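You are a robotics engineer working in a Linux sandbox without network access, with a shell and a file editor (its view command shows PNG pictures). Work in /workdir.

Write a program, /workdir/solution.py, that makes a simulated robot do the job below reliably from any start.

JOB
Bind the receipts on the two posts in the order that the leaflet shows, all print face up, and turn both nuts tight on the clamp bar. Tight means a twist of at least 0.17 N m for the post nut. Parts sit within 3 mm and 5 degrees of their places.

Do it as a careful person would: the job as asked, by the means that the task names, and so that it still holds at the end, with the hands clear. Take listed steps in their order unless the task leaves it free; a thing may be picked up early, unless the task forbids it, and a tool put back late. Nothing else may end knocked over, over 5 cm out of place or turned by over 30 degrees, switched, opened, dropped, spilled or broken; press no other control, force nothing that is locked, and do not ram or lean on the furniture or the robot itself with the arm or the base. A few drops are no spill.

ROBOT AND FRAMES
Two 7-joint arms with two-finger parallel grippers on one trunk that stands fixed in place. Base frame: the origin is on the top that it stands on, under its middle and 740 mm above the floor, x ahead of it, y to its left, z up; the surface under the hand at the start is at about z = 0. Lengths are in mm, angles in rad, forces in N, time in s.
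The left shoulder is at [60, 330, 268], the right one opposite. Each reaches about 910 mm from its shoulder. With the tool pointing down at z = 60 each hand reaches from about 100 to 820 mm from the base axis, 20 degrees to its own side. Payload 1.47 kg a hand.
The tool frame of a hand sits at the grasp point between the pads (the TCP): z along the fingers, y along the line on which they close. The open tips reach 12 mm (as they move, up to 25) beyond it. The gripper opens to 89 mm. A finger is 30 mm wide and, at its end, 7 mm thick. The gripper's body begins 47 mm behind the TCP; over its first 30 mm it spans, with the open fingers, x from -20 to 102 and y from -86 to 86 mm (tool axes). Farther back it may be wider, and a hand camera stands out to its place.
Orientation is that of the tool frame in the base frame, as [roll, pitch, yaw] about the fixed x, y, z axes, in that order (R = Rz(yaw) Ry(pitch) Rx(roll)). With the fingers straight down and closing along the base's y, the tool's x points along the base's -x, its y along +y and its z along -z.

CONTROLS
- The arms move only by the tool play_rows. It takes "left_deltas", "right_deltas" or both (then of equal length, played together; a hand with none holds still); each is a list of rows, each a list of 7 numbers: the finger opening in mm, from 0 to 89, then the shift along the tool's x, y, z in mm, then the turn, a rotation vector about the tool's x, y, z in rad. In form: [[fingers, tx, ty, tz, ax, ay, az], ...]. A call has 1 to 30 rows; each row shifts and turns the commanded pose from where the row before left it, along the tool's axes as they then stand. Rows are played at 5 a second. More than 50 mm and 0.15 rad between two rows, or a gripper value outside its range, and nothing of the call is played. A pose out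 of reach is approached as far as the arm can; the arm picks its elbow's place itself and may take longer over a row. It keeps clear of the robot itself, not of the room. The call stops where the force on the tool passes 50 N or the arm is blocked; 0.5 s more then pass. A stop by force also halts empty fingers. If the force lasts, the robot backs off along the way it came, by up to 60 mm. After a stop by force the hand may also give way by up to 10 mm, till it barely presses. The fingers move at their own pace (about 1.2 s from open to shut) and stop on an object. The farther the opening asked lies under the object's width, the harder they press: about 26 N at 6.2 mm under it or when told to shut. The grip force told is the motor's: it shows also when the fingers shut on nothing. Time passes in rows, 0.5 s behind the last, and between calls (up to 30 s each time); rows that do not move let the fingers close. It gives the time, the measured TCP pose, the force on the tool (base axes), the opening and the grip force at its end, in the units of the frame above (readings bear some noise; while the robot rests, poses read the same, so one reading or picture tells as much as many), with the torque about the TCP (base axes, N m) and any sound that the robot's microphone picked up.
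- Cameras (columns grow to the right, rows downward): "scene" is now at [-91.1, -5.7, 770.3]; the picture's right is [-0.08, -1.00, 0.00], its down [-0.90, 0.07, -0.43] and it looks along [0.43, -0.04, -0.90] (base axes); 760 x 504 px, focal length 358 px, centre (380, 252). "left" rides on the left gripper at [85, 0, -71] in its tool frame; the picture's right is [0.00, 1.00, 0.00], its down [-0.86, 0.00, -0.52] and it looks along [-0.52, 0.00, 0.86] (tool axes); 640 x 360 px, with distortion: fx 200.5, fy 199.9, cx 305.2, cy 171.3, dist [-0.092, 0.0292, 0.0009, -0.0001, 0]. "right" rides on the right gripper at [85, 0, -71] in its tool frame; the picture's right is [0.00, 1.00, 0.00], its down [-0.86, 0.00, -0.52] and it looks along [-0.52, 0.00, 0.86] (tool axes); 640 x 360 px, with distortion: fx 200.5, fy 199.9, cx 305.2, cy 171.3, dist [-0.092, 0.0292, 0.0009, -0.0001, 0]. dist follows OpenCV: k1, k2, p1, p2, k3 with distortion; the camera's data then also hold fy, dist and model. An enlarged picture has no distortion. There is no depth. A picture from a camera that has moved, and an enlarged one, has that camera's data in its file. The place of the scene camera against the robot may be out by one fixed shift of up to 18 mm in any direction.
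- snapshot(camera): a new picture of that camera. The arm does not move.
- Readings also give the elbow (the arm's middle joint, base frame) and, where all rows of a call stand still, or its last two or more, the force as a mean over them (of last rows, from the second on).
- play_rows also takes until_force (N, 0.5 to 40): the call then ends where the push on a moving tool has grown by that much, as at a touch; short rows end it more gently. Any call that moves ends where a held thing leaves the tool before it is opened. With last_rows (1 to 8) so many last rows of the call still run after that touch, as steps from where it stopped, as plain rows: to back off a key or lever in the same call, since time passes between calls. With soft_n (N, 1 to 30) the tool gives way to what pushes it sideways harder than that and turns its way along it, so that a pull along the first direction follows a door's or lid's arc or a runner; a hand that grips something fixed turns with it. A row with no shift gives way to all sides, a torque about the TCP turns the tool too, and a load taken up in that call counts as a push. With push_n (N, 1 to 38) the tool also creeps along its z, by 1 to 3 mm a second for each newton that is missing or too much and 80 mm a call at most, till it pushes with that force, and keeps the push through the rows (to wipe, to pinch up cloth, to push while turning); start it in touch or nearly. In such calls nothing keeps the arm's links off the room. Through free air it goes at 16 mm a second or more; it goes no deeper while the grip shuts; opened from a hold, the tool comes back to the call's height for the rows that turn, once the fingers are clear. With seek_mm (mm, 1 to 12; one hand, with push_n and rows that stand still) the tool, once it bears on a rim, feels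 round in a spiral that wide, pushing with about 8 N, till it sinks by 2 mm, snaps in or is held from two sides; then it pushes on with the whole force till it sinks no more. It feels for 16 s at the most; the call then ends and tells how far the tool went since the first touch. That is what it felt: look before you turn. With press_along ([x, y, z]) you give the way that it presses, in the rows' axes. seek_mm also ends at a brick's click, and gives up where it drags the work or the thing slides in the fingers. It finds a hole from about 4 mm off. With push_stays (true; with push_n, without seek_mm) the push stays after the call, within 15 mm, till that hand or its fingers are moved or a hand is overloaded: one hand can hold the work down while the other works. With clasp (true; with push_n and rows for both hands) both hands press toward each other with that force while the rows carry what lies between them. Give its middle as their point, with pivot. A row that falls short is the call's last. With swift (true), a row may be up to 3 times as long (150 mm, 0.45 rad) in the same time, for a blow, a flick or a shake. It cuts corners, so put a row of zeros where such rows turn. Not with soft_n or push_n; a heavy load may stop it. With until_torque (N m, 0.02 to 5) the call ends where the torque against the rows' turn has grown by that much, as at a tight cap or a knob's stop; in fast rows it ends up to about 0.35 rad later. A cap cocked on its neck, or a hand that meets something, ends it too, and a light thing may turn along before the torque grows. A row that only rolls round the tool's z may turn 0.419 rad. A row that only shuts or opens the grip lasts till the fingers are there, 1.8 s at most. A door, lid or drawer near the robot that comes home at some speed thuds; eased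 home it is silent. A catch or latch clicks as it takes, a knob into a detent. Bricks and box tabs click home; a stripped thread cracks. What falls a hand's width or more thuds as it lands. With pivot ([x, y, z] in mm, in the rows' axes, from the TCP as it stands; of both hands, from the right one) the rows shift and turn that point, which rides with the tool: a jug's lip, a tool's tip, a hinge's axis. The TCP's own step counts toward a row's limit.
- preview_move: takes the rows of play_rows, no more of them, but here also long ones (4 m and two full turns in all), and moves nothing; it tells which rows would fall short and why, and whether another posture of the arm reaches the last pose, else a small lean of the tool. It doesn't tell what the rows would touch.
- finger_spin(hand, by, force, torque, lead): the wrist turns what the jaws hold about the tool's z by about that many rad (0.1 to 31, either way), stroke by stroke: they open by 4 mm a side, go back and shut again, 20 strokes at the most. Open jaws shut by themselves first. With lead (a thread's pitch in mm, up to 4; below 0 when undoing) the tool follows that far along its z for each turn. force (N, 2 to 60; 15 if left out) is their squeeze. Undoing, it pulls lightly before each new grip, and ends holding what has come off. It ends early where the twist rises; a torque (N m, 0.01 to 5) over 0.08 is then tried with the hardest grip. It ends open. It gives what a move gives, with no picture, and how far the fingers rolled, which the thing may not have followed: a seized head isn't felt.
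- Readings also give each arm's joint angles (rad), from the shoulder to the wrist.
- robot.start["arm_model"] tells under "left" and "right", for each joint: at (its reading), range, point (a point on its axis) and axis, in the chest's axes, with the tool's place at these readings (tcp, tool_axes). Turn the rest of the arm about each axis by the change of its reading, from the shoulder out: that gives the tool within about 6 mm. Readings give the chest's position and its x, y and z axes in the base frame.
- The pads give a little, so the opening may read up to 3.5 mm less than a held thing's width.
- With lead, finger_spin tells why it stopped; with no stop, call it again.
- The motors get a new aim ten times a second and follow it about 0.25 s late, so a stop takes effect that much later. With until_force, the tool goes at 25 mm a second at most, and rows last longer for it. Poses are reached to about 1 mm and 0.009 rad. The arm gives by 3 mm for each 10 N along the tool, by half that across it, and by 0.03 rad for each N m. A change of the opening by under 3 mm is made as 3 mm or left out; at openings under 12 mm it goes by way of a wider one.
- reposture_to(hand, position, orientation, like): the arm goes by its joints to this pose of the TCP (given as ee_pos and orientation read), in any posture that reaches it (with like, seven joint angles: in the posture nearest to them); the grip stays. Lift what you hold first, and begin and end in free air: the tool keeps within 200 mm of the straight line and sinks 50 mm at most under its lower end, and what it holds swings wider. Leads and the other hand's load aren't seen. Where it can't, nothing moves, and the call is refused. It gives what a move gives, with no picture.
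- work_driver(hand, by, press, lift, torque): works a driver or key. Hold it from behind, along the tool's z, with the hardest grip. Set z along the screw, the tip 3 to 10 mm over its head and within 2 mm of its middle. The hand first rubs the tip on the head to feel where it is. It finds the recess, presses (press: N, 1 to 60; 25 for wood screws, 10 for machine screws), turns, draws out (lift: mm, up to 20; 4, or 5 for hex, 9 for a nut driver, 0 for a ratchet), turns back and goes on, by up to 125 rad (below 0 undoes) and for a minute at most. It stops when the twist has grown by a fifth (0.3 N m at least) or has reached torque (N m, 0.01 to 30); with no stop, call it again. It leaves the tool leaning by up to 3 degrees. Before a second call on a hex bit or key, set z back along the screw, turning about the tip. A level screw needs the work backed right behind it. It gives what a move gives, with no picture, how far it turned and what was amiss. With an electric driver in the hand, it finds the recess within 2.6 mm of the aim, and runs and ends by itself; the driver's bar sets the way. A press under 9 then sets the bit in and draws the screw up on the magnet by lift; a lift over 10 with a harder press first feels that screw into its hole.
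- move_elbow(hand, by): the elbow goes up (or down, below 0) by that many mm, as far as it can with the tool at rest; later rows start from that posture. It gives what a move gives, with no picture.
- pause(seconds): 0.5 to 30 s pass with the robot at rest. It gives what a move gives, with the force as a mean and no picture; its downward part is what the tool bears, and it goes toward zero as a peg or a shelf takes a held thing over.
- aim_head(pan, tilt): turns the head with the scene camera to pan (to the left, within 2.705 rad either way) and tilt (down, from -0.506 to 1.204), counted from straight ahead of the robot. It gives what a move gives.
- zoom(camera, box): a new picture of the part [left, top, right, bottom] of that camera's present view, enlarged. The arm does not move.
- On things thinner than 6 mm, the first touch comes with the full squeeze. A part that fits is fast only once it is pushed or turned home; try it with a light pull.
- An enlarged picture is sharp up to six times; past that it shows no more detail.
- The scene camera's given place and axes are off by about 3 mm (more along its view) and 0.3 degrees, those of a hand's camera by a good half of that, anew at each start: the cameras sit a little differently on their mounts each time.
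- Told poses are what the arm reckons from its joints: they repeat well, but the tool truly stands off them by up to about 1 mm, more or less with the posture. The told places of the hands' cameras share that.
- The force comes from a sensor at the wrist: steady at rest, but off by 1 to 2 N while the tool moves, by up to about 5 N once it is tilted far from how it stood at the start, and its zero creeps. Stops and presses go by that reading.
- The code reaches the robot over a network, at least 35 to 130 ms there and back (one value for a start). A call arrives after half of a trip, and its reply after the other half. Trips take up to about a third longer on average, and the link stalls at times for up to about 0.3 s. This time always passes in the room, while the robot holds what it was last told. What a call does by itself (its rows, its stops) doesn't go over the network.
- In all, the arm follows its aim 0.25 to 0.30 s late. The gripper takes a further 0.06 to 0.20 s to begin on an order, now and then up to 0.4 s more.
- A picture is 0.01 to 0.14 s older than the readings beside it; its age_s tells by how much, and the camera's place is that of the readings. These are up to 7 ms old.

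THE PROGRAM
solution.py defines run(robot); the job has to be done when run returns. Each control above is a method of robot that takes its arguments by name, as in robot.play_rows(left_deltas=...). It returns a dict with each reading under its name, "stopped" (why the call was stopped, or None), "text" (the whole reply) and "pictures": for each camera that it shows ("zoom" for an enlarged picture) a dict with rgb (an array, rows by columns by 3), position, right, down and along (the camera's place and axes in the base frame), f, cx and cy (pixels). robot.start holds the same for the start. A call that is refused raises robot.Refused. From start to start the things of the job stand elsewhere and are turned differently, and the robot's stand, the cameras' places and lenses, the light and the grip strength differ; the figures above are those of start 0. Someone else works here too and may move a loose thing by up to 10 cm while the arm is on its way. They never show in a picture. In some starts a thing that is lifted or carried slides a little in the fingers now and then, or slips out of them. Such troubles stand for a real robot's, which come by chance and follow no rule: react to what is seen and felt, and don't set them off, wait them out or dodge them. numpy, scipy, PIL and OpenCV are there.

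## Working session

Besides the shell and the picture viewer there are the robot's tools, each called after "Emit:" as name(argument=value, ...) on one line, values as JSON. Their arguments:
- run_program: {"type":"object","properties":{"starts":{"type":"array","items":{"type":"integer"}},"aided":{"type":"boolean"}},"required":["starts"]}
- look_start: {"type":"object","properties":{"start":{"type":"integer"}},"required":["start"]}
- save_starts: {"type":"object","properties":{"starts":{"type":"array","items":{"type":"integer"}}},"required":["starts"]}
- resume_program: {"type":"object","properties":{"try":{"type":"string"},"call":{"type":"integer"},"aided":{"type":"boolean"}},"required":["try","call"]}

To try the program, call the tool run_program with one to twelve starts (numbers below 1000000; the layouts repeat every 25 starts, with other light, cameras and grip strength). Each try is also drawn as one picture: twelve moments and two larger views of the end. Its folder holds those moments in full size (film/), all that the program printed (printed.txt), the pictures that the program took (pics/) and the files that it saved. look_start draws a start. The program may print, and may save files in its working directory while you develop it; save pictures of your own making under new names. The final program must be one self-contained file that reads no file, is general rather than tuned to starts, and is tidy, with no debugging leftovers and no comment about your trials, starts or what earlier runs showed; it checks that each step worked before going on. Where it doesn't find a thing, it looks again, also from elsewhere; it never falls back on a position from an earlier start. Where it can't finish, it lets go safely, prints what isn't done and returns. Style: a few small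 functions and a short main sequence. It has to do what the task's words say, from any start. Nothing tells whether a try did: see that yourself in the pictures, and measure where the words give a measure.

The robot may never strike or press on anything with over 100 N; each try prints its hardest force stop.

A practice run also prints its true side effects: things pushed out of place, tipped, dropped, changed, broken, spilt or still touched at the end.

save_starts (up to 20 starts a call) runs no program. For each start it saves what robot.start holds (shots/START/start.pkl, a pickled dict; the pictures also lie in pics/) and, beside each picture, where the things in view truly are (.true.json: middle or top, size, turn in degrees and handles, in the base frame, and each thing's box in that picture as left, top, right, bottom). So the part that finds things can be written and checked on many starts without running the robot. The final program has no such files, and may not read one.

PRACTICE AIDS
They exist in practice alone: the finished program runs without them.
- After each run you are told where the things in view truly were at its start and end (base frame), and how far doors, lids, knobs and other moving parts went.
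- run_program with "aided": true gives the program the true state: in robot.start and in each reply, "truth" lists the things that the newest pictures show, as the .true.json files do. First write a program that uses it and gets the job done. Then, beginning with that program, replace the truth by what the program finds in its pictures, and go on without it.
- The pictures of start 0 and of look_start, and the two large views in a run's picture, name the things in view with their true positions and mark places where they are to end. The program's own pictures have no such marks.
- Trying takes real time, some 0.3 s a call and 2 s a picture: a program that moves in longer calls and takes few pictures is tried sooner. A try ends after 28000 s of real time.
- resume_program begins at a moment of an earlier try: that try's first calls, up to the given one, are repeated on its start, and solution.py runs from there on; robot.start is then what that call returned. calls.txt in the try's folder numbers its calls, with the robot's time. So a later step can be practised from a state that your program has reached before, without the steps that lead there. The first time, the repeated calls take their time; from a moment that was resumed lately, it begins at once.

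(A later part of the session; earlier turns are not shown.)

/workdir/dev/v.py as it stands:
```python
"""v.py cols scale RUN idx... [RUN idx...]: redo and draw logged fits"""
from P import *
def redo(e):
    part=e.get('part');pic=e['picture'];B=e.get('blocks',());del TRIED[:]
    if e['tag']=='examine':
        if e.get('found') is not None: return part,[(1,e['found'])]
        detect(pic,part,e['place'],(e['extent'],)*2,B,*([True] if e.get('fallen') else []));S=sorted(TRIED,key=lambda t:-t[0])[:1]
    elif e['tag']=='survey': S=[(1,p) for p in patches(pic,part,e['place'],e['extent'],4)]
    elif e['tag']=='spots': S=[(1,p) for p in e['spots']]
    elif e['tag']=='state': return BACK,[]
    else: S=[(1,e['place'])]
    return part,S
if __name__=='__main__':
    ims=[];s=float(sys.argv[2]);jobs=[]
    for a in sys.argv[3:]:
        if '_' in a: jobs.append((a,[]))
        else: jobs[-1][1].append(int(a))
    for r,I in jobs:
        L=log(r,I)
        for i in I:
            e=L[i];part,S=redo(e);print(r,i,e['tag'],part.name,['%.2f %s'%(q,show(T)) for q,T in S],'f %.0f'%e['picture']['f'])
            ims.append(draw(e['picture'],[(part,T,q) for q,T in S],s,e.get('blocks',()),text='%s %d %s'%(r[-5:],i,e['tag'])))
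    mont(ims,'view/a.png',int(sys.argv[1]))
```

```bash
cd /workdir && python dev/s.py '048_*' | cut -c1-420 | awk '!seen[$0]++' | head -190
```

```text
048_start102 <lean0.25l> |cov |whi |red L59 P59 S-2 |yel L46 P45 S-1 |gre |pin 
   Setback: the pink wad slipped out  (after #206)
   |pin L34 P1 <lean0.45r> |ora L14 P14 S-5 |blu L20 P20 S1 |pur L19 P2 
   Setback: the purple divider does not lie in its seat  (after #384)
   <lean0.25r> <lean0.25r> |pur(MISS#405 s-3.2 w49) <lean0.25r> <lean0.25r> |pur(MISS#419 s-3.2 w48) 
   Setback: the purple divider could not be gripped  (after #419)
   <lean0.25r> <lean0.25r> |pur(MISS#442 s-3.5 w49) <lean0.25r> |pur(MISS#452 s-2.9 w49) <lean0.25r> |pur <lean0.25l> |cov |cla L3 P3 S-1 |nut |nut 
   Setback: the nut slipped out  (after #669)
   <lean0.75l> [!#742 reach] 
   Setback: the nut had to be put right first  (after #742)
   [!#744 reach] [!#745 reach] 
   Setback: no hand reaches the fingertip  (after #778)
   Setback: no hand reaches the fingertip  (after #852)
   Setback: no hand reaches the fingertip  (after #926)
   Setback: no hand reaches the fingertip  (after #1001)
   Setback: no hand reaches the fingertip  (after #1087)
   <lean0.75l> 
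   Setback: the nut had to be put right first  (after #1213)
   Setback: the nut had to be put right first  (after #1286)
   Setback: the nut had to be put right first  (after #1359)
   Setback: no hand reaches the fingertip  (after #1391)
   Setback: no hand reaches the fingertip  (after #1474)
   Not done: no hand reaches the fingertip. Still to do: nut, the last tightening.
   end: robot time 1963, calls 1520, cpu 718
048_start107 <lean0.25l> |cov |whi |red <lean0.45l> |yel |gre |pin(MISS#211 s9.8 w65) |pin L34 P2 <lean0.45r> |ora L17 P16 S-2 |blu L37 P19 S-1 |pur <lean0.25l> |cov L5 P5 S-2 |cla 
   Setback: the clamp bar does not lie in its seat  (after #445)
   Setback: no hand reaches the clamp bar  (after #459)
   Setback: no hand reaches the clamp bar  (after #495)
   |cla L3 P3 S1 |nut |nut 
   Setback: the nut had to be put right first  (after #743)
   <lean0.75r> 
   Setback: the nut had to be put right first  (after #837)
   Setback: no hand gets a view  (after #857)
   |nut |nut T5.1/0.23 |nut T5.3/0.25 |nut 
   Done: the receipts are bound and both nuts are tight.
   T0.4/0.22 
   end: robot time 1500, calls 1132, cpu 268
048_start110 <lean0.25r> |cov |whi |red L60 P60 S41 P0 |yel L65 P65 S-0 [!#146 reach] |gre L46 P46 S-3 |pin L33 P32 S-1 
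   Setback: the pink wad does not lie in its seat  (after #220)
   |ora L15 P0 |blu |pur <lean0.25l> |cov L4 P4 S-2 |cla L3 P1 <lean0.50r> |nut(MISS#515 s-1.5 w18) <lean0.50r> [!#567 STOP] 
   Setback: the right hand was stopped on its way  (after #567)
   <lean0.50r> |nut(MISS#671 s-0.8 w17) <lean0.50r> |nut 
   Setback: the nut had to be put right first  (after #739)
   |nut |nut 
   Setback: the nut could not be gripped  (after #942)
   Setback: the nut could not be gripped  (after #963)
   Setback: the nut could not be gripped  (after #984)
   Setback: the nut could not be gripped  (after #1005)
   Setback: the nut could not be gripped  (after #1026)
   Setback: the nut could not be gripped  (after #1047)
   |nut T5.1/0.22 |nut T5.5/0.31 
   Setback: the nut could not be gripped  (after #1196)
   Setback: the nut could not be gripped  (after #1217)
   Setback: the nut could not be gripped  (after #1238)
   Setback: the nut could not be gripped  (after #1259)
   |nut 
   T0.4/0.30 
   end: robot time 1834, calls 1299, cpu 212
048_start117 <lean0.25r> |cov |whi L60 P59 S-1 |red |yel(MISS#142 s10.1 w65) |yel |gre L28 P27 S-4 |pin L33 P32 S-1 |ora L32 P15 S-2 |blu |pur <lean0.25l> |cov L22 P21 S-0 |cla L20 P3 S-1 |nut 
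   Setback: no hand reaches the nut  (after #555)
   Setback: no hand reaches the fingertip  (after #586)
   Setback: no hand reaches the fingertip  (after #680)
   |nut L6 P6 S-2 
   Setback: the nut does not lie in its seat  (after #844)
   end: robot time 1106, calls 854, cpu 272
048_start120 <lean0.25l> |cov |whi |red L59 P59 S-5 |yel L46 P46 S-1 |gre |pin L51 P33 S-1 <lean0.25r> |ora L33 P27 S-4 |blu |pur L19 P19 S-3 <lean0.25l> |cov |cla <lean0.25r> |nut 
   Setback: the nut had to be put right first  (after #527)
   Setback: the nut does not lie in its seat  (after #601)
   end: robot time 748, calls 611, cpu 126
048_start124 <lean0.25r> |cov |whi |red 
   Setback: the red divider is not in the hand as it should be  (after #96)
   |red(MISS#133 s0.4 w48) |red(MISS#164 s0.6 w44) |red(MISS#195 s-0.1 w48) |red(MISS#226 s0.0 w48) <lean0.25r> 
   Setback: the red divider had to be put right first  (after #237)
   <lean0.25r> |red(MISS#259 s67.3 w65) <lean0.25r> |red(MISS#269 s0.1 w49) |red(MISS#279 s0.3 w48) <lean0.25r> |red(MISS#287 s67.3 w65) <lean0.25r> 
   Setback: the red divider had to be put right first  (after #298)
   <lean0.25r> |red(MISS#353 s4.5 w48) <lean0.25r> |red 
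   Setback: the red divider had to be put right first  (after #375)
   <lean0.25l> |red |yel L65 P65 S-1 [!#462 reach] |gre L46 P45 S-3 |pin L51 P51 S30 P2 [!#533 reach] <lean0.25r> |ora <lean0.25l> |blu |pur 
   Setback: the purple divider does not lie in its seat  (after #661)
   <lean0.25r> |pur <lean0.25l> |cov 
   Setback: the left hand was stopped on its way  (after #704)
   <lean0.25r> |cov L21 P19 S15 P15 S-5 [!#754 reach] 
   Setback: no hand reaches the clamp bar  (after #784)
   <lean0.25l> 
   Setback: the clamp bar had to be put right first  (after #869)
   <lean0.25l> [!#897 STOP] 
   Setback: the clamp bar had to be put right first  (after #897)
   <lean0.65l> <lean0.25l> 
   Setback: the clamp bar had to be put right first  (after #995)
   |cla(MISS#1028 s-0.9 w2) |cla(MISS#1038 s4.7 w0) |cla(MISS#1048 s-0.8 w2) <lean0.25l> 
   Setback: the clamp bar had to be put right first  (after #1059)
   <lean0.65r> <lean0.25r> 
   Setback: the clamp bar had to be put right first  (after #1157)
   <lean0.25r> 
   Setback: the clamp bar had to be put right first  (after #1185)
   <lean0.65r> <lean0.25l> 
   Setback: the clamp bar had to be put right first  (after #1283)
   Setback: the clamp bar had to be put right first  (after #1381)
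   Setback: the clamp bar had to be put right first  (after #1416)
   Setback: the clamp bar had to be put right first  (after #1444)
   Setback: the clamp bar had to be put right first  (after #1473)
   Not done: the clamp bar had to be put right first. Still to do: clamp bar, nut, nut, the last tightening.
   end: robot time 1688, calls 1477, cpu 309
048_start125 <lean0.25r> |cov |whi |red 
   Setback: the red divider is not in the hand as it should be  (after #97)
   <lean0.25r> |red 
   Setback: the red divider slipped out  (after #125)
   Setback: the red divider slipped out  (after #153)
   Setback: the red divider slipped out  (after #182)
   Setback: the red divider slipped out  (after #210)
   Setback: the red divider had to be put right first  (after #249)
   |red(MISS#274 s-0.1 w42) <lean0.25r> |red 
   Setback: the right hand was stopped on its way  (after #310)
   Setback: the red divider had to be put right first  (after #337)
   Setback: no hand reaches the fingertip  (after #359)
   Setback: the red divider had to be put right first  (after #383)
   Setback: the red divider had to be put right first  (after #412)
   Setback: no hand reaches the fingertip  (after #434)
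   Not done: no hand reaches the fingertip. Still to do: red divider, yellow wad, green divider, pink wad, orange divider, blue wad, purple divider, cove
   end: robot time 725, calls 434, cpu 152
048_start128 <lean0.25r> |bin(MISS#22 s-0.9 w70) <lean0.25r> |cov |whi |red <lean0.25l> |yel L47 P47 S0 |gre L47 P47 S47 P47 S-1 
   Setback: the green divider does not lie in its seat  (after #217)
   Setback: the green divider had to be put right first  (after #245)
   <lean0.25r> |gre L45 P38 S-7 |pin L33 P32 S0 <lean0.45r> [!#354 reach] |ora(MISS#354 s9.6 w65) <lean0.45l> |ora |blu L37 P20 S0 |pur <lean0.25l> |cov |cla L20 P3 S-1 
   Setback: the clamp bar does not lie in its seat  (after #543)
   |cla L2 P2 S2 P2 S2 
   Setback: the clamp bar does not lie in its seat  (after #574)
   |nut <lean0.25l> |nut 
   Setback: the nut had to be put right first  (after #701)
   |nut |nut T4.9/0.23 |nut T4.7/0.23 |nut 
   T0.4/0.32 
   end: robot time 1491, calls 966, cpu 206
048_start137 |bin(MISS#21 s-0.9 w70) <lean0.25r> |cov [!#71 STOP] |whi |red L59 P42 S-1 |yel L47 P0 |gre L28 P28 S-4 |pin |ora L14 P14 S-4 |blu L19 P19 S-1 |pur <lean0.25r> [!#419 STOP] |cov |cla L3 P3 S-2 |nut 
   Setback: no hand reaches the nut  (after #596)
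   <lean0.70r> [!#770 reach] |nut(MISS#770 s12.7 w35) <lean0.70l> |nut 
   Setback: the nut had to be put right first  (after #906)
   |nut L7 P-0 
   Setback: the nut does not lie in its seat  (after #981)
   end: robot time 1253, calls 991, cpu 323
048_start139 |bin(MISS#21 s-0.3 w70) <lean0.25r> |cov |whi |red L61 P61 S-2 |yel L46 P1 |gre L47 P47 S36 P19 
   Setback: the green divider does not lie in its seat  (after #207)
   Setback: the green divider is not to be seen  (after #257)
   Setback: the green divider is not to be seen  (after #303)
   Setback: the green divider is not to be seen  (after #353)
   Setback: the green divider is not to be seen  (after #405)
   Setback: the green divider is not to be seen  (after #457)
   Setback: the green divider is not to be seen  (after #509)
   Setback: the green divider is not to be seen  (after #560)
   Setback: the green divider is not to be seen  (after #610)
   Setback: the green divider is not to be seen  (after #661)
   <lean0.25l> |gre 
   Setback: the green divider slipped out  (after #696)
   Setback: the green divider slipped out  (after #738)
   Not done: the green divider slipped out. Still to do: green divider, pink wad, orange divider, blue wad, purple divider, cover, clamp bar, nut, nut, t
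   end: robot time 2472, calls 742, cpu 1702
048_start143 <lean0.25r> <lean0.25r> |cov(MISS#25 s-3.2 w50) <lean0.25r> |cov(MISS#35 s-3.1 w50) <lean0.25r> |cov(MISS#45 s-2.9 w50) 
   Setback: the cover could not be gripped  (after #45)
   <lean0.25r> |cov(MISS#79 s-3.1 w50) <lean0.25r> |cov(MISS#89 s-3.3 w50) <lean0.25r> <lean0.25r> <lean0.25r> 
   Setback: the cover had to be put right first  (after #108)
   <lean0.25r> |cov(MISS#128 s-2.2 w50) <lean0.25r> |cov(MISS#138 s-2.5 w50) <lean0.25r> |cov(MISS#148 s-2.2 w50) <lean0.25r> |cov(MISS#158 s-2.3 w50) <lean0.25r> 
   Setback: the cover had to be put right first  (after #169)
   <lean0.25r> |cov(MISS#189 s-1.6 w50) <lean0.25r> |cov(MISS#199 s-2.8 w50) <lean0.25r> |cov(MISS#209 s-1.9 w50) <lean0.25r> |cov(MISS#219 s-1.5 w50) <lean0.25r> 
   Setback: the cover had to be put right first  (after #230)
   <lean0.25r> |cov(MISS#250 s-1.2 w50) <lean0.25r> |cov(MISS#260 s-0.5 w50) <lean0.25r> |cov(MISS#270 s-1.1 w50) <lean0.25r> |cov(MISS#280 s-0.1 w50) <lean0.25r> 
   Setback: the cover had to be put right first  (after #291)
   <lean0.25r> |cov(MISS#311 s-1.0 w50) <lean0.25r> |cov(MISS#321 s-0.8 w50) <lean0.25r> |cov(MISS#331 s-1.0 w50) <lean0.25r> |cov(MISS#341 s-1.6 w50) <lean0.25r> 
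   Setback: the cover had to be put right first  (after #352)
   <lean0.25r> |cov(MISS#372 s-1.0 w50) <lean0.25r> |cov(MISS#382 s-1.3 w50) <lean0.25r> |cov(MISS#392 s-0.9 w50) <lean0.25r> |cov(MISS#402 s1.7 w50) <lean0.25r> 
   Setback: the cover had to be put right first  (after #413)
   <lean0.25r> |cov(MISS#433 s-1.1 w50) <lean0.25r> |cov(MISS#443 s-0.9 w50) <lean0.25r> |cov(MISS#453 s-0.9 w50) <lean0.25r> |cov(MISS#463 s-1.2 w50) <lean0.25r> [!#474 reach] [!#475 reach] 
   Setback: the cover had to be put right first  (after #475)
   [!#477 reach] <lean0.25r> |cov(MISS#495 s-1.1 w50) <lean0.25r> |cov(MISS#505 s-0.9 w50) <lean0.25r> |cov(MISS#515 s-1.1 w50) <lean0.25r> |cov(MISS#525 s-1.0 w50) <lean0.25r> 
   Setback: the cover had to be put right first  (after #536)
   <lean0.25r> |cov(MISS#556 s-0.5 w50) <lean0.25r> |cov(MISS#566 s-0.9 w50) <lean0.25r> |cov(MISS#576 s-0.8 w50) <lean0.25r> |cov(MISS#586 s-1.1 w50) <lean0.25r> 
   Setback: the cover had to be put right first  (after #597)
   <lean0.25r> |cov(MISS#618 s-0.7 w50) <lean0.25r> |cov(MISS#628 s-1.1 w50) <lean0.25r> |cov(MISS#638 s-0.8 w50) <lean0.25r> |cov(MISS#648 s-1.1 w50) <lean0.25r> 
   Setback: the cover had to be put right first  (after #659)
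   <lean0.25r> |cov(MISS#679 s-0.1 w50) <lean0.25r> |cov(MISS#689 s-1.4 w50) <lean0.25r> |cov(MISS#699 s-0.8 w50) <lean0.25r> |cov(MISS#709 s-1.2 w50) <lean0.25r> 
   Setback: the cover had to be put right first  (after #720)
   Not done: the cover had to be put right first. Still to do: white wad, red divider, yellow wad, green divider, pink wad, orange divider, blue wad, pur
   end: robot time 1282, calls 724, cpu 308
048_start146 <lean0.25r> |bin(MISS#25 s-1.0 w70) <lean0.25r> |cov |whi(MISS#74 s10.2 w65) |whi(MISS#82 s9.8 w65) <lean0.25r> |whi L80 P79 S0 |red L60 P59 S-4 <lean0.45r> |yel L46 P46 S-1 |gre L46 P28 S-4 |pin |ora L13 P1 |blu L19 P0 |pur <lean0.25r> |cov L4 P1 
   Setback: the cover does not lie in its seat  (after #452)
   <lean0.25l> |cov |cla |nut L6 P-1 |nut |nut T16.7/0.24 |nut T7.7/0.22 |nut 
   T1.6/0.32 
   end: robot time 1367, calls 957, cpu 118
```

```bash
cd /workdir && head -42 runs/048_start143/notes.txt | cut -c1-200; python dev/v.py 3 0.6 048_start143 6 7 8 9 10 11
```

```text
   1 #3 calibrate right 0.64 [ 85.3   10.91 -73.72] 0
   1 #4 calibrate left 0.99 [ 84.77   1.37 -71.31] 1
  15 #9 survey binder back 2
  15 #10 examine binder back flat 0.79 [333.0 -51.5 3.8 y138.1 t0.0] [] 3
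  15 #11 spots [204.0 -104.0 3.0 y0.0 t0.0] [363.0 -371.0 3.0 y0.0 t0.0] [132.0 -110.0 3.0 y0.0 t0.0] [417.0 238.0 3.0 y67.5 t0.0] [192.0 -35.0 3.0 y67.5 t0.0]
  15 #12 survey cover 5
  15 #13 examine cover flat 0.55 [489.0 -325.8 5.6 y95.5 t15.3] [] 6
  15 #15 choose right [3.14 0.   0.25] 3.71
  22 #17 examine cover flat 0.55 [468.5 -323.6 16.2 y95.6 t14.9] [] 7
  22 #19 choose right [3.14 0.   0.25] 3.18
  24 #21 examine cover flat 0.72 [470.1 -323.9 19.4 y95.6 t14.9] [] 8
  33 #25 take cover [475.1 -318.8 40.5 y-80.8 t19.0] short -3.23 [-0.59  0.32 -0.03] width 50.10
  36 #29 choose right [  3.14 -20.     0.25] 3.97
  38 #31 examine cover flat 0.66 [469.5 -323.7 19.0 y94.9 t14.9] [] 9
  46 #35 take cover [472.9 -298.7 40.8 y-81.4 t19.1] short -3.06 [-0.3   0.37 -0.02] width 50.10
  49 #39 choose right [ 3.14 20.    0.25] 4.07
  51 #41 examine cover flat 0.81 [472.0 -323.0 19.1 y93.1 t14.9] [] 10
  60 #45 take cover [478.4 -337.9 39.7 y-83.2 t19.5] short -2.90 [0.16 0.1  0.34] width 50.10
Setback: the cover could not be gripped
  68 #51 survey binder back 11
  68 #52 examine binder back flat 0.75 [333.0 -51.5 3.8 y138.1 t0.0] [] 12
  68 #53 spots [210.0 -74.0 3.0 y112.5 t0.0] [144.0 -113.0 3.0 y22.5 t0.0] [363.0 -371.0 3.0 y0.0 t0.0] [417.0 238.0 3.0 y67.5 t0.0] [417.0 325.0 3.0 y157.5 t0.0]
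  68 #54 survey cover 14
  68 #55 examine cover flat 0.59 [490.7 -324.7 5.4 y92.1 t14.5] [] 15
  85 #58 examine cover flat 0.50 None ['0.52 [468.8 -325.1 26.9 y89.8 t10.3]'] 16
 100 #61 survey cover 17
 100 #62 examine cover flat 0.62 [490.7 -324.7 5.4 y92.1 t14.5] [] 18
 116 #65 examine cover flat 0.50 None ['0.55 [469.2 -324.6 25.6 y89.9 t10.1]'] 19
 130 #67 survey cover 20
 130 #68 examine cover flat 0.51 [480.2 -333.5 16.1 y92.1 t14.7] [] 21
 146 #71 examine cover flat 0.63 [492.8 -325.6 15.5 y92.1 t15.1] [] 22
 146 #73 choose right [3.14 0.   0.25] 4.08
 163 #75 examine cover flat 0.61 [472.3 -322.4 18.7 y92.1 t15.1] [] 23
 177 #79 take cover [477.8 -317.5 39.8 y-84.2 t19.4] short -3.11 [0.3  0.34 0.22] width 50.10
 180 #83 choose right [  3.14 -45.     0.25] 5.11
 182 #85 examine cover flat 0.67 [472.3 -322.9 18.4 y91.3 t15.1] [] 24
 195 #89 take cover [476.8 -273.0 40.8 y-85.0 t19.5] short -3.30 [ 0.58  0.45 -0.01] width 50.10
 198 #93 choose right [  0.   -45.     0.25] 5.22
 204 #95 examine cover flat 0.61 [494.2 -326.8 20.7 y91.0 t5.3] [] 25
 204 #97 choose right [3.14 0.   0.25] 3.82
 215 #99 examine cover flat 0.64 [471.1 -322.2 15.0 y91.0 t16.2] [] 26
 226 #102 spots [204.0 -104.0 3.0 y0.0 t0.0] [363.0 -368.0 3.0 y0.0 t0.0] [132.0 -110.0 3.0 y0.0 t0.0] [417.0 238.0 3.0 y67.5 t0.0] [192.0 -35.0 3.0 y67.5 t0.0]
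048_start143 6 examine cover ['1.00 [489.0 -325.8 5.6 y95.5 t15.3]'] f 2729
048_start143 7 examine cover ['1.00 [468.5 -323.6 16.2 y95.6 t14.9]'] f 366
048_start143 8 examine cover ['1.00 [470.1 -323.9 19.4 y95.6 t14.9]'] f 370
048_start143 9 examine cover ['1.00 [469.5 -323.7 19.0 y94.9 t14.9]'] f 345
048_start143 10 examine cover ['1.00 [472.0 -323.0 19.1 y93.1 t14.9]'] f 383
048_start143 11 survey binder back ['1.00 [330.0 -52.0 9.0 y-40.0 t0.0]', '1.00 [356.0 -76.0 9.0 y-44.0 t0.0]', '1.00 [304.0 -28.0 9.0 y-44.0 t0.0]', '1.00 [504.0 -338.0 9.0 y-88.0 t0.0]'] f 484
```

View /workdir/view/a.png

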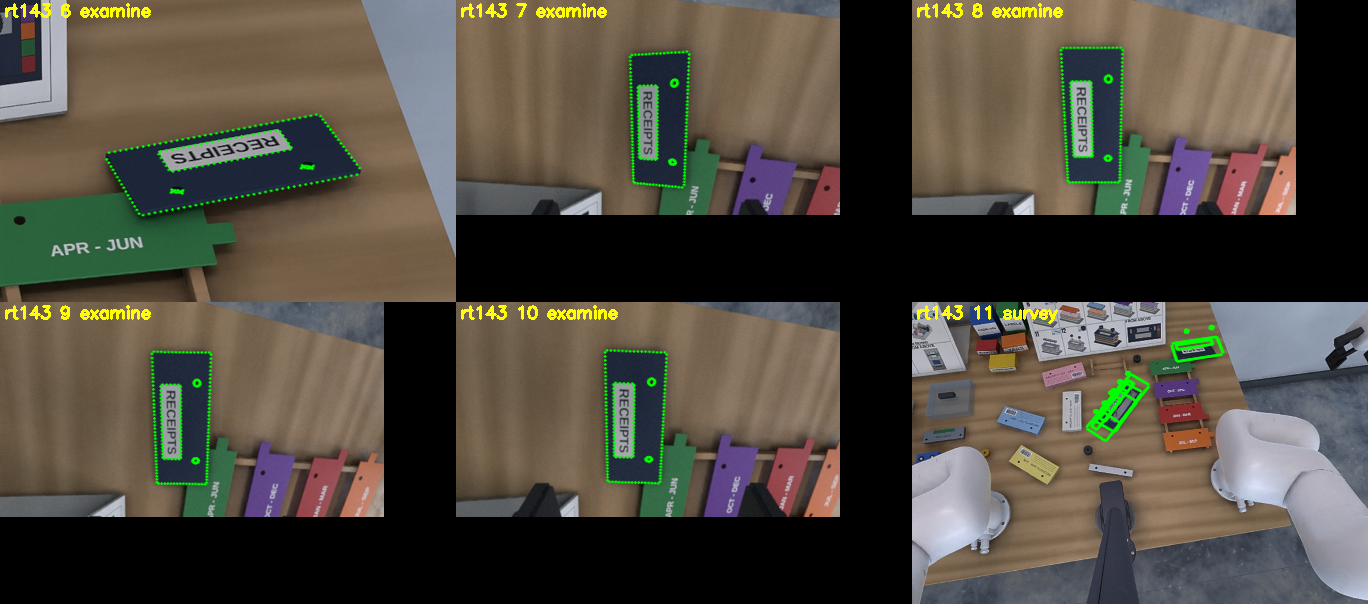

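```bash
cd /workdir && grep -h calibrate runs/03[0-9]_*/notes.txt runs/04[0-9]_*/notes.txt | awk '{print $5,$4,$6,$7,$8,$9}' | sort -n | uniq | head -24; grep calibrate runs/048_*/notes.txt | cut -c10-120; python dev/v.py 2 1.0 048_start143 0 1; cat dev/P.py
```

```text
0.64 right [ 85.3 10.91 -73.72]
0.92 left [ 87.34 0.54 -72.19]
0.94 left [ 85.28 -0.5 -69.34]
0.96 left [ 86.05 -0.18 -70.91]
0.96 right [ 85.75 -0.86 -72.23]
0.96 right [ 86.15 0.21 -72.18]
0.97 left [ 82.14 0.7 -67.17]
0.97 left [ 82.14 0.71 -67.19]
0.97 left [ 84.48 -0.5 -71.32]
0.97 left [ 85.16 -0.71 -71.22]
0.97 left [ 86.63 -1.09 -70.96]
0.97 left [ 86.93 2.73 -73.35]
0.98 left [ 82.14 0.71 -67.17]
0.98 left [ 82.14 0.72 -67.19]
0.98 left [ 86.06 -0.04 -72.83]
0.98 right [ 83.76 -1.33 -71.13]
0.98 right [ 84.28 -0.62 -70.8
0.99 left [ 82.44 -0.15 -70.44]
0.99 left [ 83.42 1.11 -70.62]
0.99 left [ 83.75 1.02 -72.12]
0.99 left [ 84.16 0.78 -68.85]
0.99 left [ 84.73 -0.13 -69.09]
0.99 left [ 84.77 1.37 -71.31]
0.99 left [ 85.16 -0.06 -74.17]
start102/notes.txt:   1 #3 calibrate right 0.99 [ 84.37   1.05 -69.7 ] 0
start102/notes.txt:   1 #4 calibrate left 1.00 [ 83.52   1.72 -71.26] 1
start107/notes.txt:   1 #3 calibrate right 0.99 [ 86.11   2.48 -70.95] 0
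start107/notes.txt:   1 #4 calibrate left 1.00 [ 83.55   1.91 -70.07] 1
start110/notes.txt:   1 #3 calibrate right 1.00 [ 86.19  -0.06 -71.03] 0
start110/notes.txt:   1 #4 calibrate left 0.99 [ 85.16  -0.06 -74.17] 1
start117/notes.txt:   1 #3 calibrate right 1.00 [ 85.73   0.27 -72.49] 0
start117/notes.txt:   1 #4 calibrate left 0.94 [ 85.28  -0.5  -69.34] 1
start120/notes.txt:   1 #3 calibrate right 0.99 [ 83.15   1.09 -70.1 ] 0
start120/notes.txt:   1 #4 calibrate left 0.97 [ 85.16  -0.71 -71.22] 1
start124/notes.txt:   1 #3 calibrate right 1.00 [ 84.03   1.39 -69.85] 0
start124/notes.txt:   1 #4 calibrate left 0.99 [ 84.73  -0.13 -69.09] 1
start125/notes.txt:   1 #3 calibrate right 1.00 [ 84.84   1.32 -69.15] 0
start125/notes.txt:   1 #4 calibrate left 0.99 [ 84.16   0.78 -68.85] 1
start128/notes.txt:   1 #3 calibrate right 0.99 [ 86.3    0.41 -72.77] 0
start128/notes.txt:   1 #4 calibrate left 1.00 [ 83.54  -0.84 -67.44] 1
start137/notes.txt:   2 #3 calibrate right 1.00 [ 84.3    0.35 -71.8 ] 0
start137/notes.txt:   2 #4 calibrate left 0.97 [ 86.93   2.73 -73.35] 1
start139/notes.txt:   1 #3 calibrate right 1.00 [ 81.78   1.92 -69.45] 0
start139/notes.txt:   1 #4 calibrate left 1.00 [ 83.09  -1.11 -70.43] 1
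start143/notes.txt:   1 #3 calibrate right 0.64 [ 85.3   10.91 -73.72] 0
start143/notes.txt:   1 #4 calibrate left 0.99 [ 84.77   1.37 -71.31] 1
start146/notes.txt:   1 #3 calibrate right 0.96 [ 85.75  -0.86 -72.23] 0
start146/notes.txt:   1 #4 calibrate left 0.99 [ 86.5    0.37 -70.59] 1
048_start143 0 fingers fingers ['1.00 [422.0 -417.7 289.9 y-174.6 t0.1]'] f 422
048_start143 1 fingers fingers ['1.00 [317.8 37.0 371.9 y179.6 t0.0]'] f 417
import sys,pickle,json,time,glob,re
sys.path.insert(0,'/workdir');sys.path.insert(0,'/workdir/dev')
exec(''.join(open('/workdir/src/'+f).read() for f in('a_head.py','b_see.py','c_move.py','d_job.py')))
from mont import mont
np.set_printoptions(precision=2,suppress=True,linewidth=170)
ALL={p.name.split()[0]:p for p in LEAFLET_ORDER};ALL.update(back=BACK,bar=BAR,nut=NUT)
BY={p.name:p for p in(*LEAFLET_ORDER,BACK,NUT,FINGERS)}
def note(*a): pass
def keep(*a,**k): pass
def show(place): return "None" if place is None else "[%.1f %.1f %.1f y%.1f t%.1f]" % (*place[:3, 3], np.degrees(yaw_of(place)), np.degrees(tilt_of(place)))
def tried():
    best = sorted(TRIED, key=lambda t: -t[0])[:3]; del TRIED[:]
    return ["%.2f %s" % (q, show(p)) for q, p in best]
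def topart(d):
    if isinstance(d,str): return BY[d]
    p=BAR_ON_EDGE if d['size']==(120,9,18) else BY[d['name']]
    return replace(p,load=d.get('load',()))
def log(run,only=None):
    L=pickle.load(open(glob.glob('/workdir/runs/%s/log.pkl'%run)[0],'rb'))
    for i,e in enumerate(L):
        if 'part' in e: e['part']=topart(e['part'])
        if only is None or i in only:
            p=e['picture'];e['picture']=develop(p,p['wood'] if 'wood' in p else wood_tint(p))
    return L
def bgr(pic,s=1,gain=1.3): return cv2.convertScaleAbs(cv2.resize(np.ascontiguousarray(pic['rgb'][:,:,::-1]),None,fx=s,fy=s,interpolation=cv2.INTER_CUBIC),alpha=gain)
def dots(im,px,col,s=1):
    for u in (px+.5)*s-.5:
        if np.all(np.abs(u)<5000): cv2.circle(im,tuple(int(v*16) for v in u),12,col,-1,cv2.LINE_AA,4)
def draw(pic,items,s=1,blocks=(),crop=False,text=''):
    im=bgr(pic,s);Q=[]
    for part,T,q in items:
        e=visible_edges(part,apply(inv(T),pic['position']));X=apply(T,e[:,:3]);X=X[~hidden(X,pic['position'],[*blocks,*moved(T,part.load)])]
        px=project(pic,X);Q.append(px*s);dots(im,px,(0,255,0) if q>.5 else (0,0,255),s)
    if crop and Q and len(np.vstack(Q)):
        Q=np.vstack(Q);a=np.maximum(Q.min(0)-15,0).astype(int);b=(Q.max(0)+15).astype(int);im=np.ascontiguousarray(im[a[1]:b[1],a[0]:b[0]])
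    if text: cv2.putText(im,text,(4,16),0,.55,(0,255,255),2)
    return im
```

View /workdir/view/a.png

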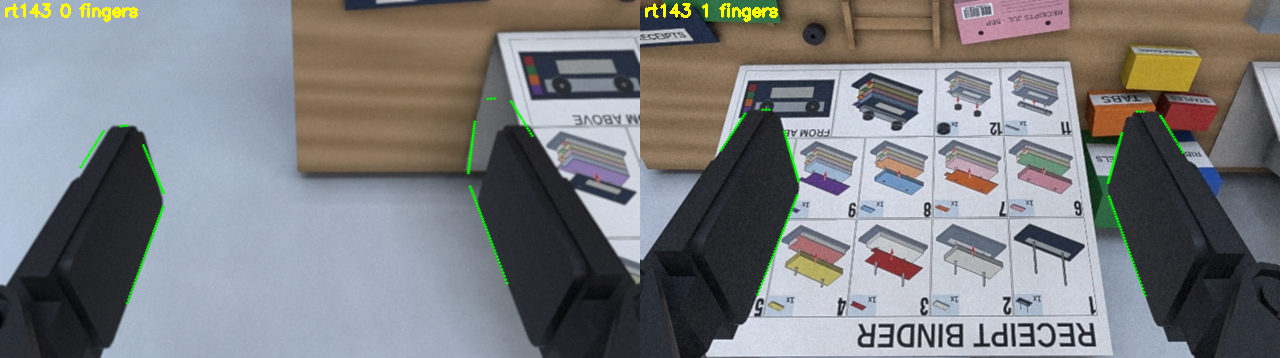

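```bash
cd /workdir && for s in 120 117 137; do echo == $s; tail -24 runs/048_start$s/notes.txt | cut -c1-190 | grep -v "examine\|posts \["; done; echo; grep -n -B2 -A14 "take nut" runs/048_start146/notes.txt | cut -c1-170 | grep "run\|sink\|left\|take" | head -40
```

```text
== 120
 692 #564 take nut [239.0 5.7 36.7 y-59.8 t0.0] short -1.36 [ 1.06 -0.85  0.76] width 24.80
 697 #574 in hand [0.6  0.94] [-0.0 0.4 -2.2 y0.2 t0.7] 135
 700 #578 in hand [0.63 0.96] [-0.7 1.2 -1.4 y0.1 t0.3] 138
 705 #583 sink [0.82 0.66 0.49 0.76 1.13]
 705 #583 lower: left 0.38
 708 #584   run [361.2 -43.6 115.1 y147.6 t1.4] w 24.50 wrist 2.60
 721 #589   run [360.5 -54.3 103.8 y151.0 t0.9] w 23.90 wrist 2.51
 732 #594   ! left [355.7 -46.7 102.0 y-83.6 t0.2] w 23.20 F [-1.5, 1.5, 1.5] stopped in row 8 (left hand): the torque grew by the amount asked; the commanded pose is n []
 732 #594   run [355.7 -46.7 102.0 y-83.6 t0.2] w 23.20 wrist 0.44
 736 #601 on posts nut [0.2 -0.4 4.3 y0.1 t0.0]
Setback: the nut does not lie in its seat
 743 #605 survey cover 142
 748 #608 resync [0.1 -3.3 0.4 y-0.3 t0.3]
 748 #611 on posts nut [0.3 -1.4 5.2 y0.1 t0.0]
end: robot time 748, calls 611, cpu 126
== 117
1049 #824   ! left [227.4 -18.6 116.5 y-63.1 t0.1] w 24.80 F [0.0, 0.1, 0.2] stopped in row 2 (left hand): the force on the tool changed by as much as was asked; the c []
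1049 #824 sink [0.78 0.88 0.48 0.34]
1049 #824 lower: left 6.20
1050 #825   ! left [227.3 -18.6 116.3 y-63.1 t0.0] w 24.80 F [0.4, -0.1, 0.2] stopped in row 2 (left hand): the force on the tool changed by as much as was asked; the c []
1050 #825 pushed: left 6.00
1065 #826   ! left [226.7 -19.5 108.4 y-63.6 t0.4] w 24.50 F [0.1, 0.7, 0.4] stopped in row 3 (left hand): it sank and bears again, or is held from two sides; the comm ['the left tool went s
1065 #826 sought: left -1.90
1068 #827   run [226.6 -18.2 107.9 y142.3 t0.7] w 24.50 wrist 2.69
1081 #832   run [230.0 -24.5 103.2 y143.1 t0.8] w 23.10 wrist 2.68
1090 #837   ! left [225.2 -12.5 102.9 y25.4 t0.5] w 23.10 F [3.6, 0.9, 0.5] stopped in row 3 (left hand): the torque grew by the amount asked; the commanded pose is n []
1090 #837   run [225.2 -12.5 102.9 y25.4 t0.5] w 23.10 wrist -1.51
1094 #841 resync [-0.6 1.7 0.2 y0.3 t0.3]
1094 #844 on posts nut [0.0 0.7 4.4 y0.0 t0.0]
Setback: the nut does not lie in its seat
1101 #848 survey cover 209
1106 #854 on posts nut [0.1 0.7 4.1 y-0.0 t0.0]
end: robot time 1106, calls 854, cpu 272
== 137
1194 #953 in hand [0.78 1.  ] [0.1 -0.0 0.0 y-0.0 t0.1] 216
1198 #957   ! right [391.3 3.2 116.9 y51.0 t0.2] w 24.10 F [-0.6, 0.1, -0.2] stopped in row 2 (right hand): the force on the tool changed by as much as was asked; the  []
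1198 #957 sink [0.45 0.77 0.79 0.85]
1198 #957 lower: left 6.98
1199 #958 pushed: left -0.12
1202 #959   run [390.2 1.8 109.3 y-105.1 t0.1] w 23.30 wrist 2.65
1214 #964   run [394.2 9.2 104.2 y-100.4 t0.5] w 22.90 wrist 2.57
1227 #969   run [392.6 -2.3 102.0 y-102.2 t0.4] w 22.90 wrist 2.60
1236 #974   ! right [394.2 6.4 102.6 y79.3 t0.4] w 24.80 F [-0.1, -1.0, -0.3] stopped in row 5 (right hand): the torque grew by the amount asked; the commanded pose is  []
1236 #974   run [394.2 6.4 102.6 y79.3 t0.4] w 24.80 wrist -0.50
1242 #981 on posts nut [0.2 -0.7 4.6 y0.2 t0.0]
Setback: the nut does not lie in its seat
1248 #985 survey cover 220
1253 #991 on posts nut [-0.0 -1.2 4.3 y0.2 t0.0]
end: robot time 1253, calls 991, cpu 323

254: 702 #535 take nut [377.2 -383.5 30.2 y-15.7 t0.0] short -0.84 [ 0.29  0.2  -0.66] width 23.20
260- 716 #553 sink [0.43 0.41 0.52 0.59]
261- 716 #553 lower: left 6.33
262- 717 #554 pushed: left -1.07
263- 720 #555   run [292.0 81.2 109.0 y-89.8 t0.2] w 23.20 wrist 2.65
264- 732 #560   run [291.9 81.9 103.1 y-85.6 t0.3] w 22.80 wrist 2.58
265- 744 #565   run [291.7 82.0 103.4 y-85.1 t0.2] w 23.20 wrist 2.58
266- 757 #570   run [291.3 80.3 102.6 y-84.9 t0.1] w 23.20 wrist 2.57
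267- 772 #575   run [297.3 80.5 102.3 y-84.9 t0.6] w 23.20 wrist 2.57
268- 786 #580   run [288.4 75.3 101.0 y-85.1 t0.4] w 22.80 wrist 2.58
286: 846 #615 take nut [252.4 -156.9 30.2 y44.4 t0.0] short -0.83 [-0.37  0.09 -0.47] width 24.80
294- 864 #642 sink [0.19 0.49 0.29 0.52 0.31]
295- 864 #642 lower: left 0.18
296- 867 #643   run [374.9 75.0 109.8 y-96.3 t0.1] w 24.80 wrist 2.60
297- 878 #648   run [375.3 75.2 103.9 y-87.7 t0.2] w 24.80 wrist 2.46
298- 890 #653   run [375.1 75.8 102.9 y-87.7 t0.2] w 24.80 wrist 2.46
299- 902 #658   run [375.2 75.5 102.9 y-88.7 t0.3] w 24.80 wrist 2.46
300- 915 #663   run [375.4 76.4 101.7 y-88.1 t0.4] w 23.20 wrist 2.46
315:1000 #706 take nut [295.3 73.3 105.5 y33.1 t0.0] short -0.50 [ 0.17  0.16 -0.5 ] width 23.20
405:1212 #856 take nut [376.5 75.9 105.4 y-38.6 t0.0] short -1.33 [-0.68  0.71 -0.07] width 24.40
449:1334 #936 take nut [289.7 55.1 105.5 y30.2 t0.0] short -0.50 [0.03 0.11 0.3 ] width 23.60
```

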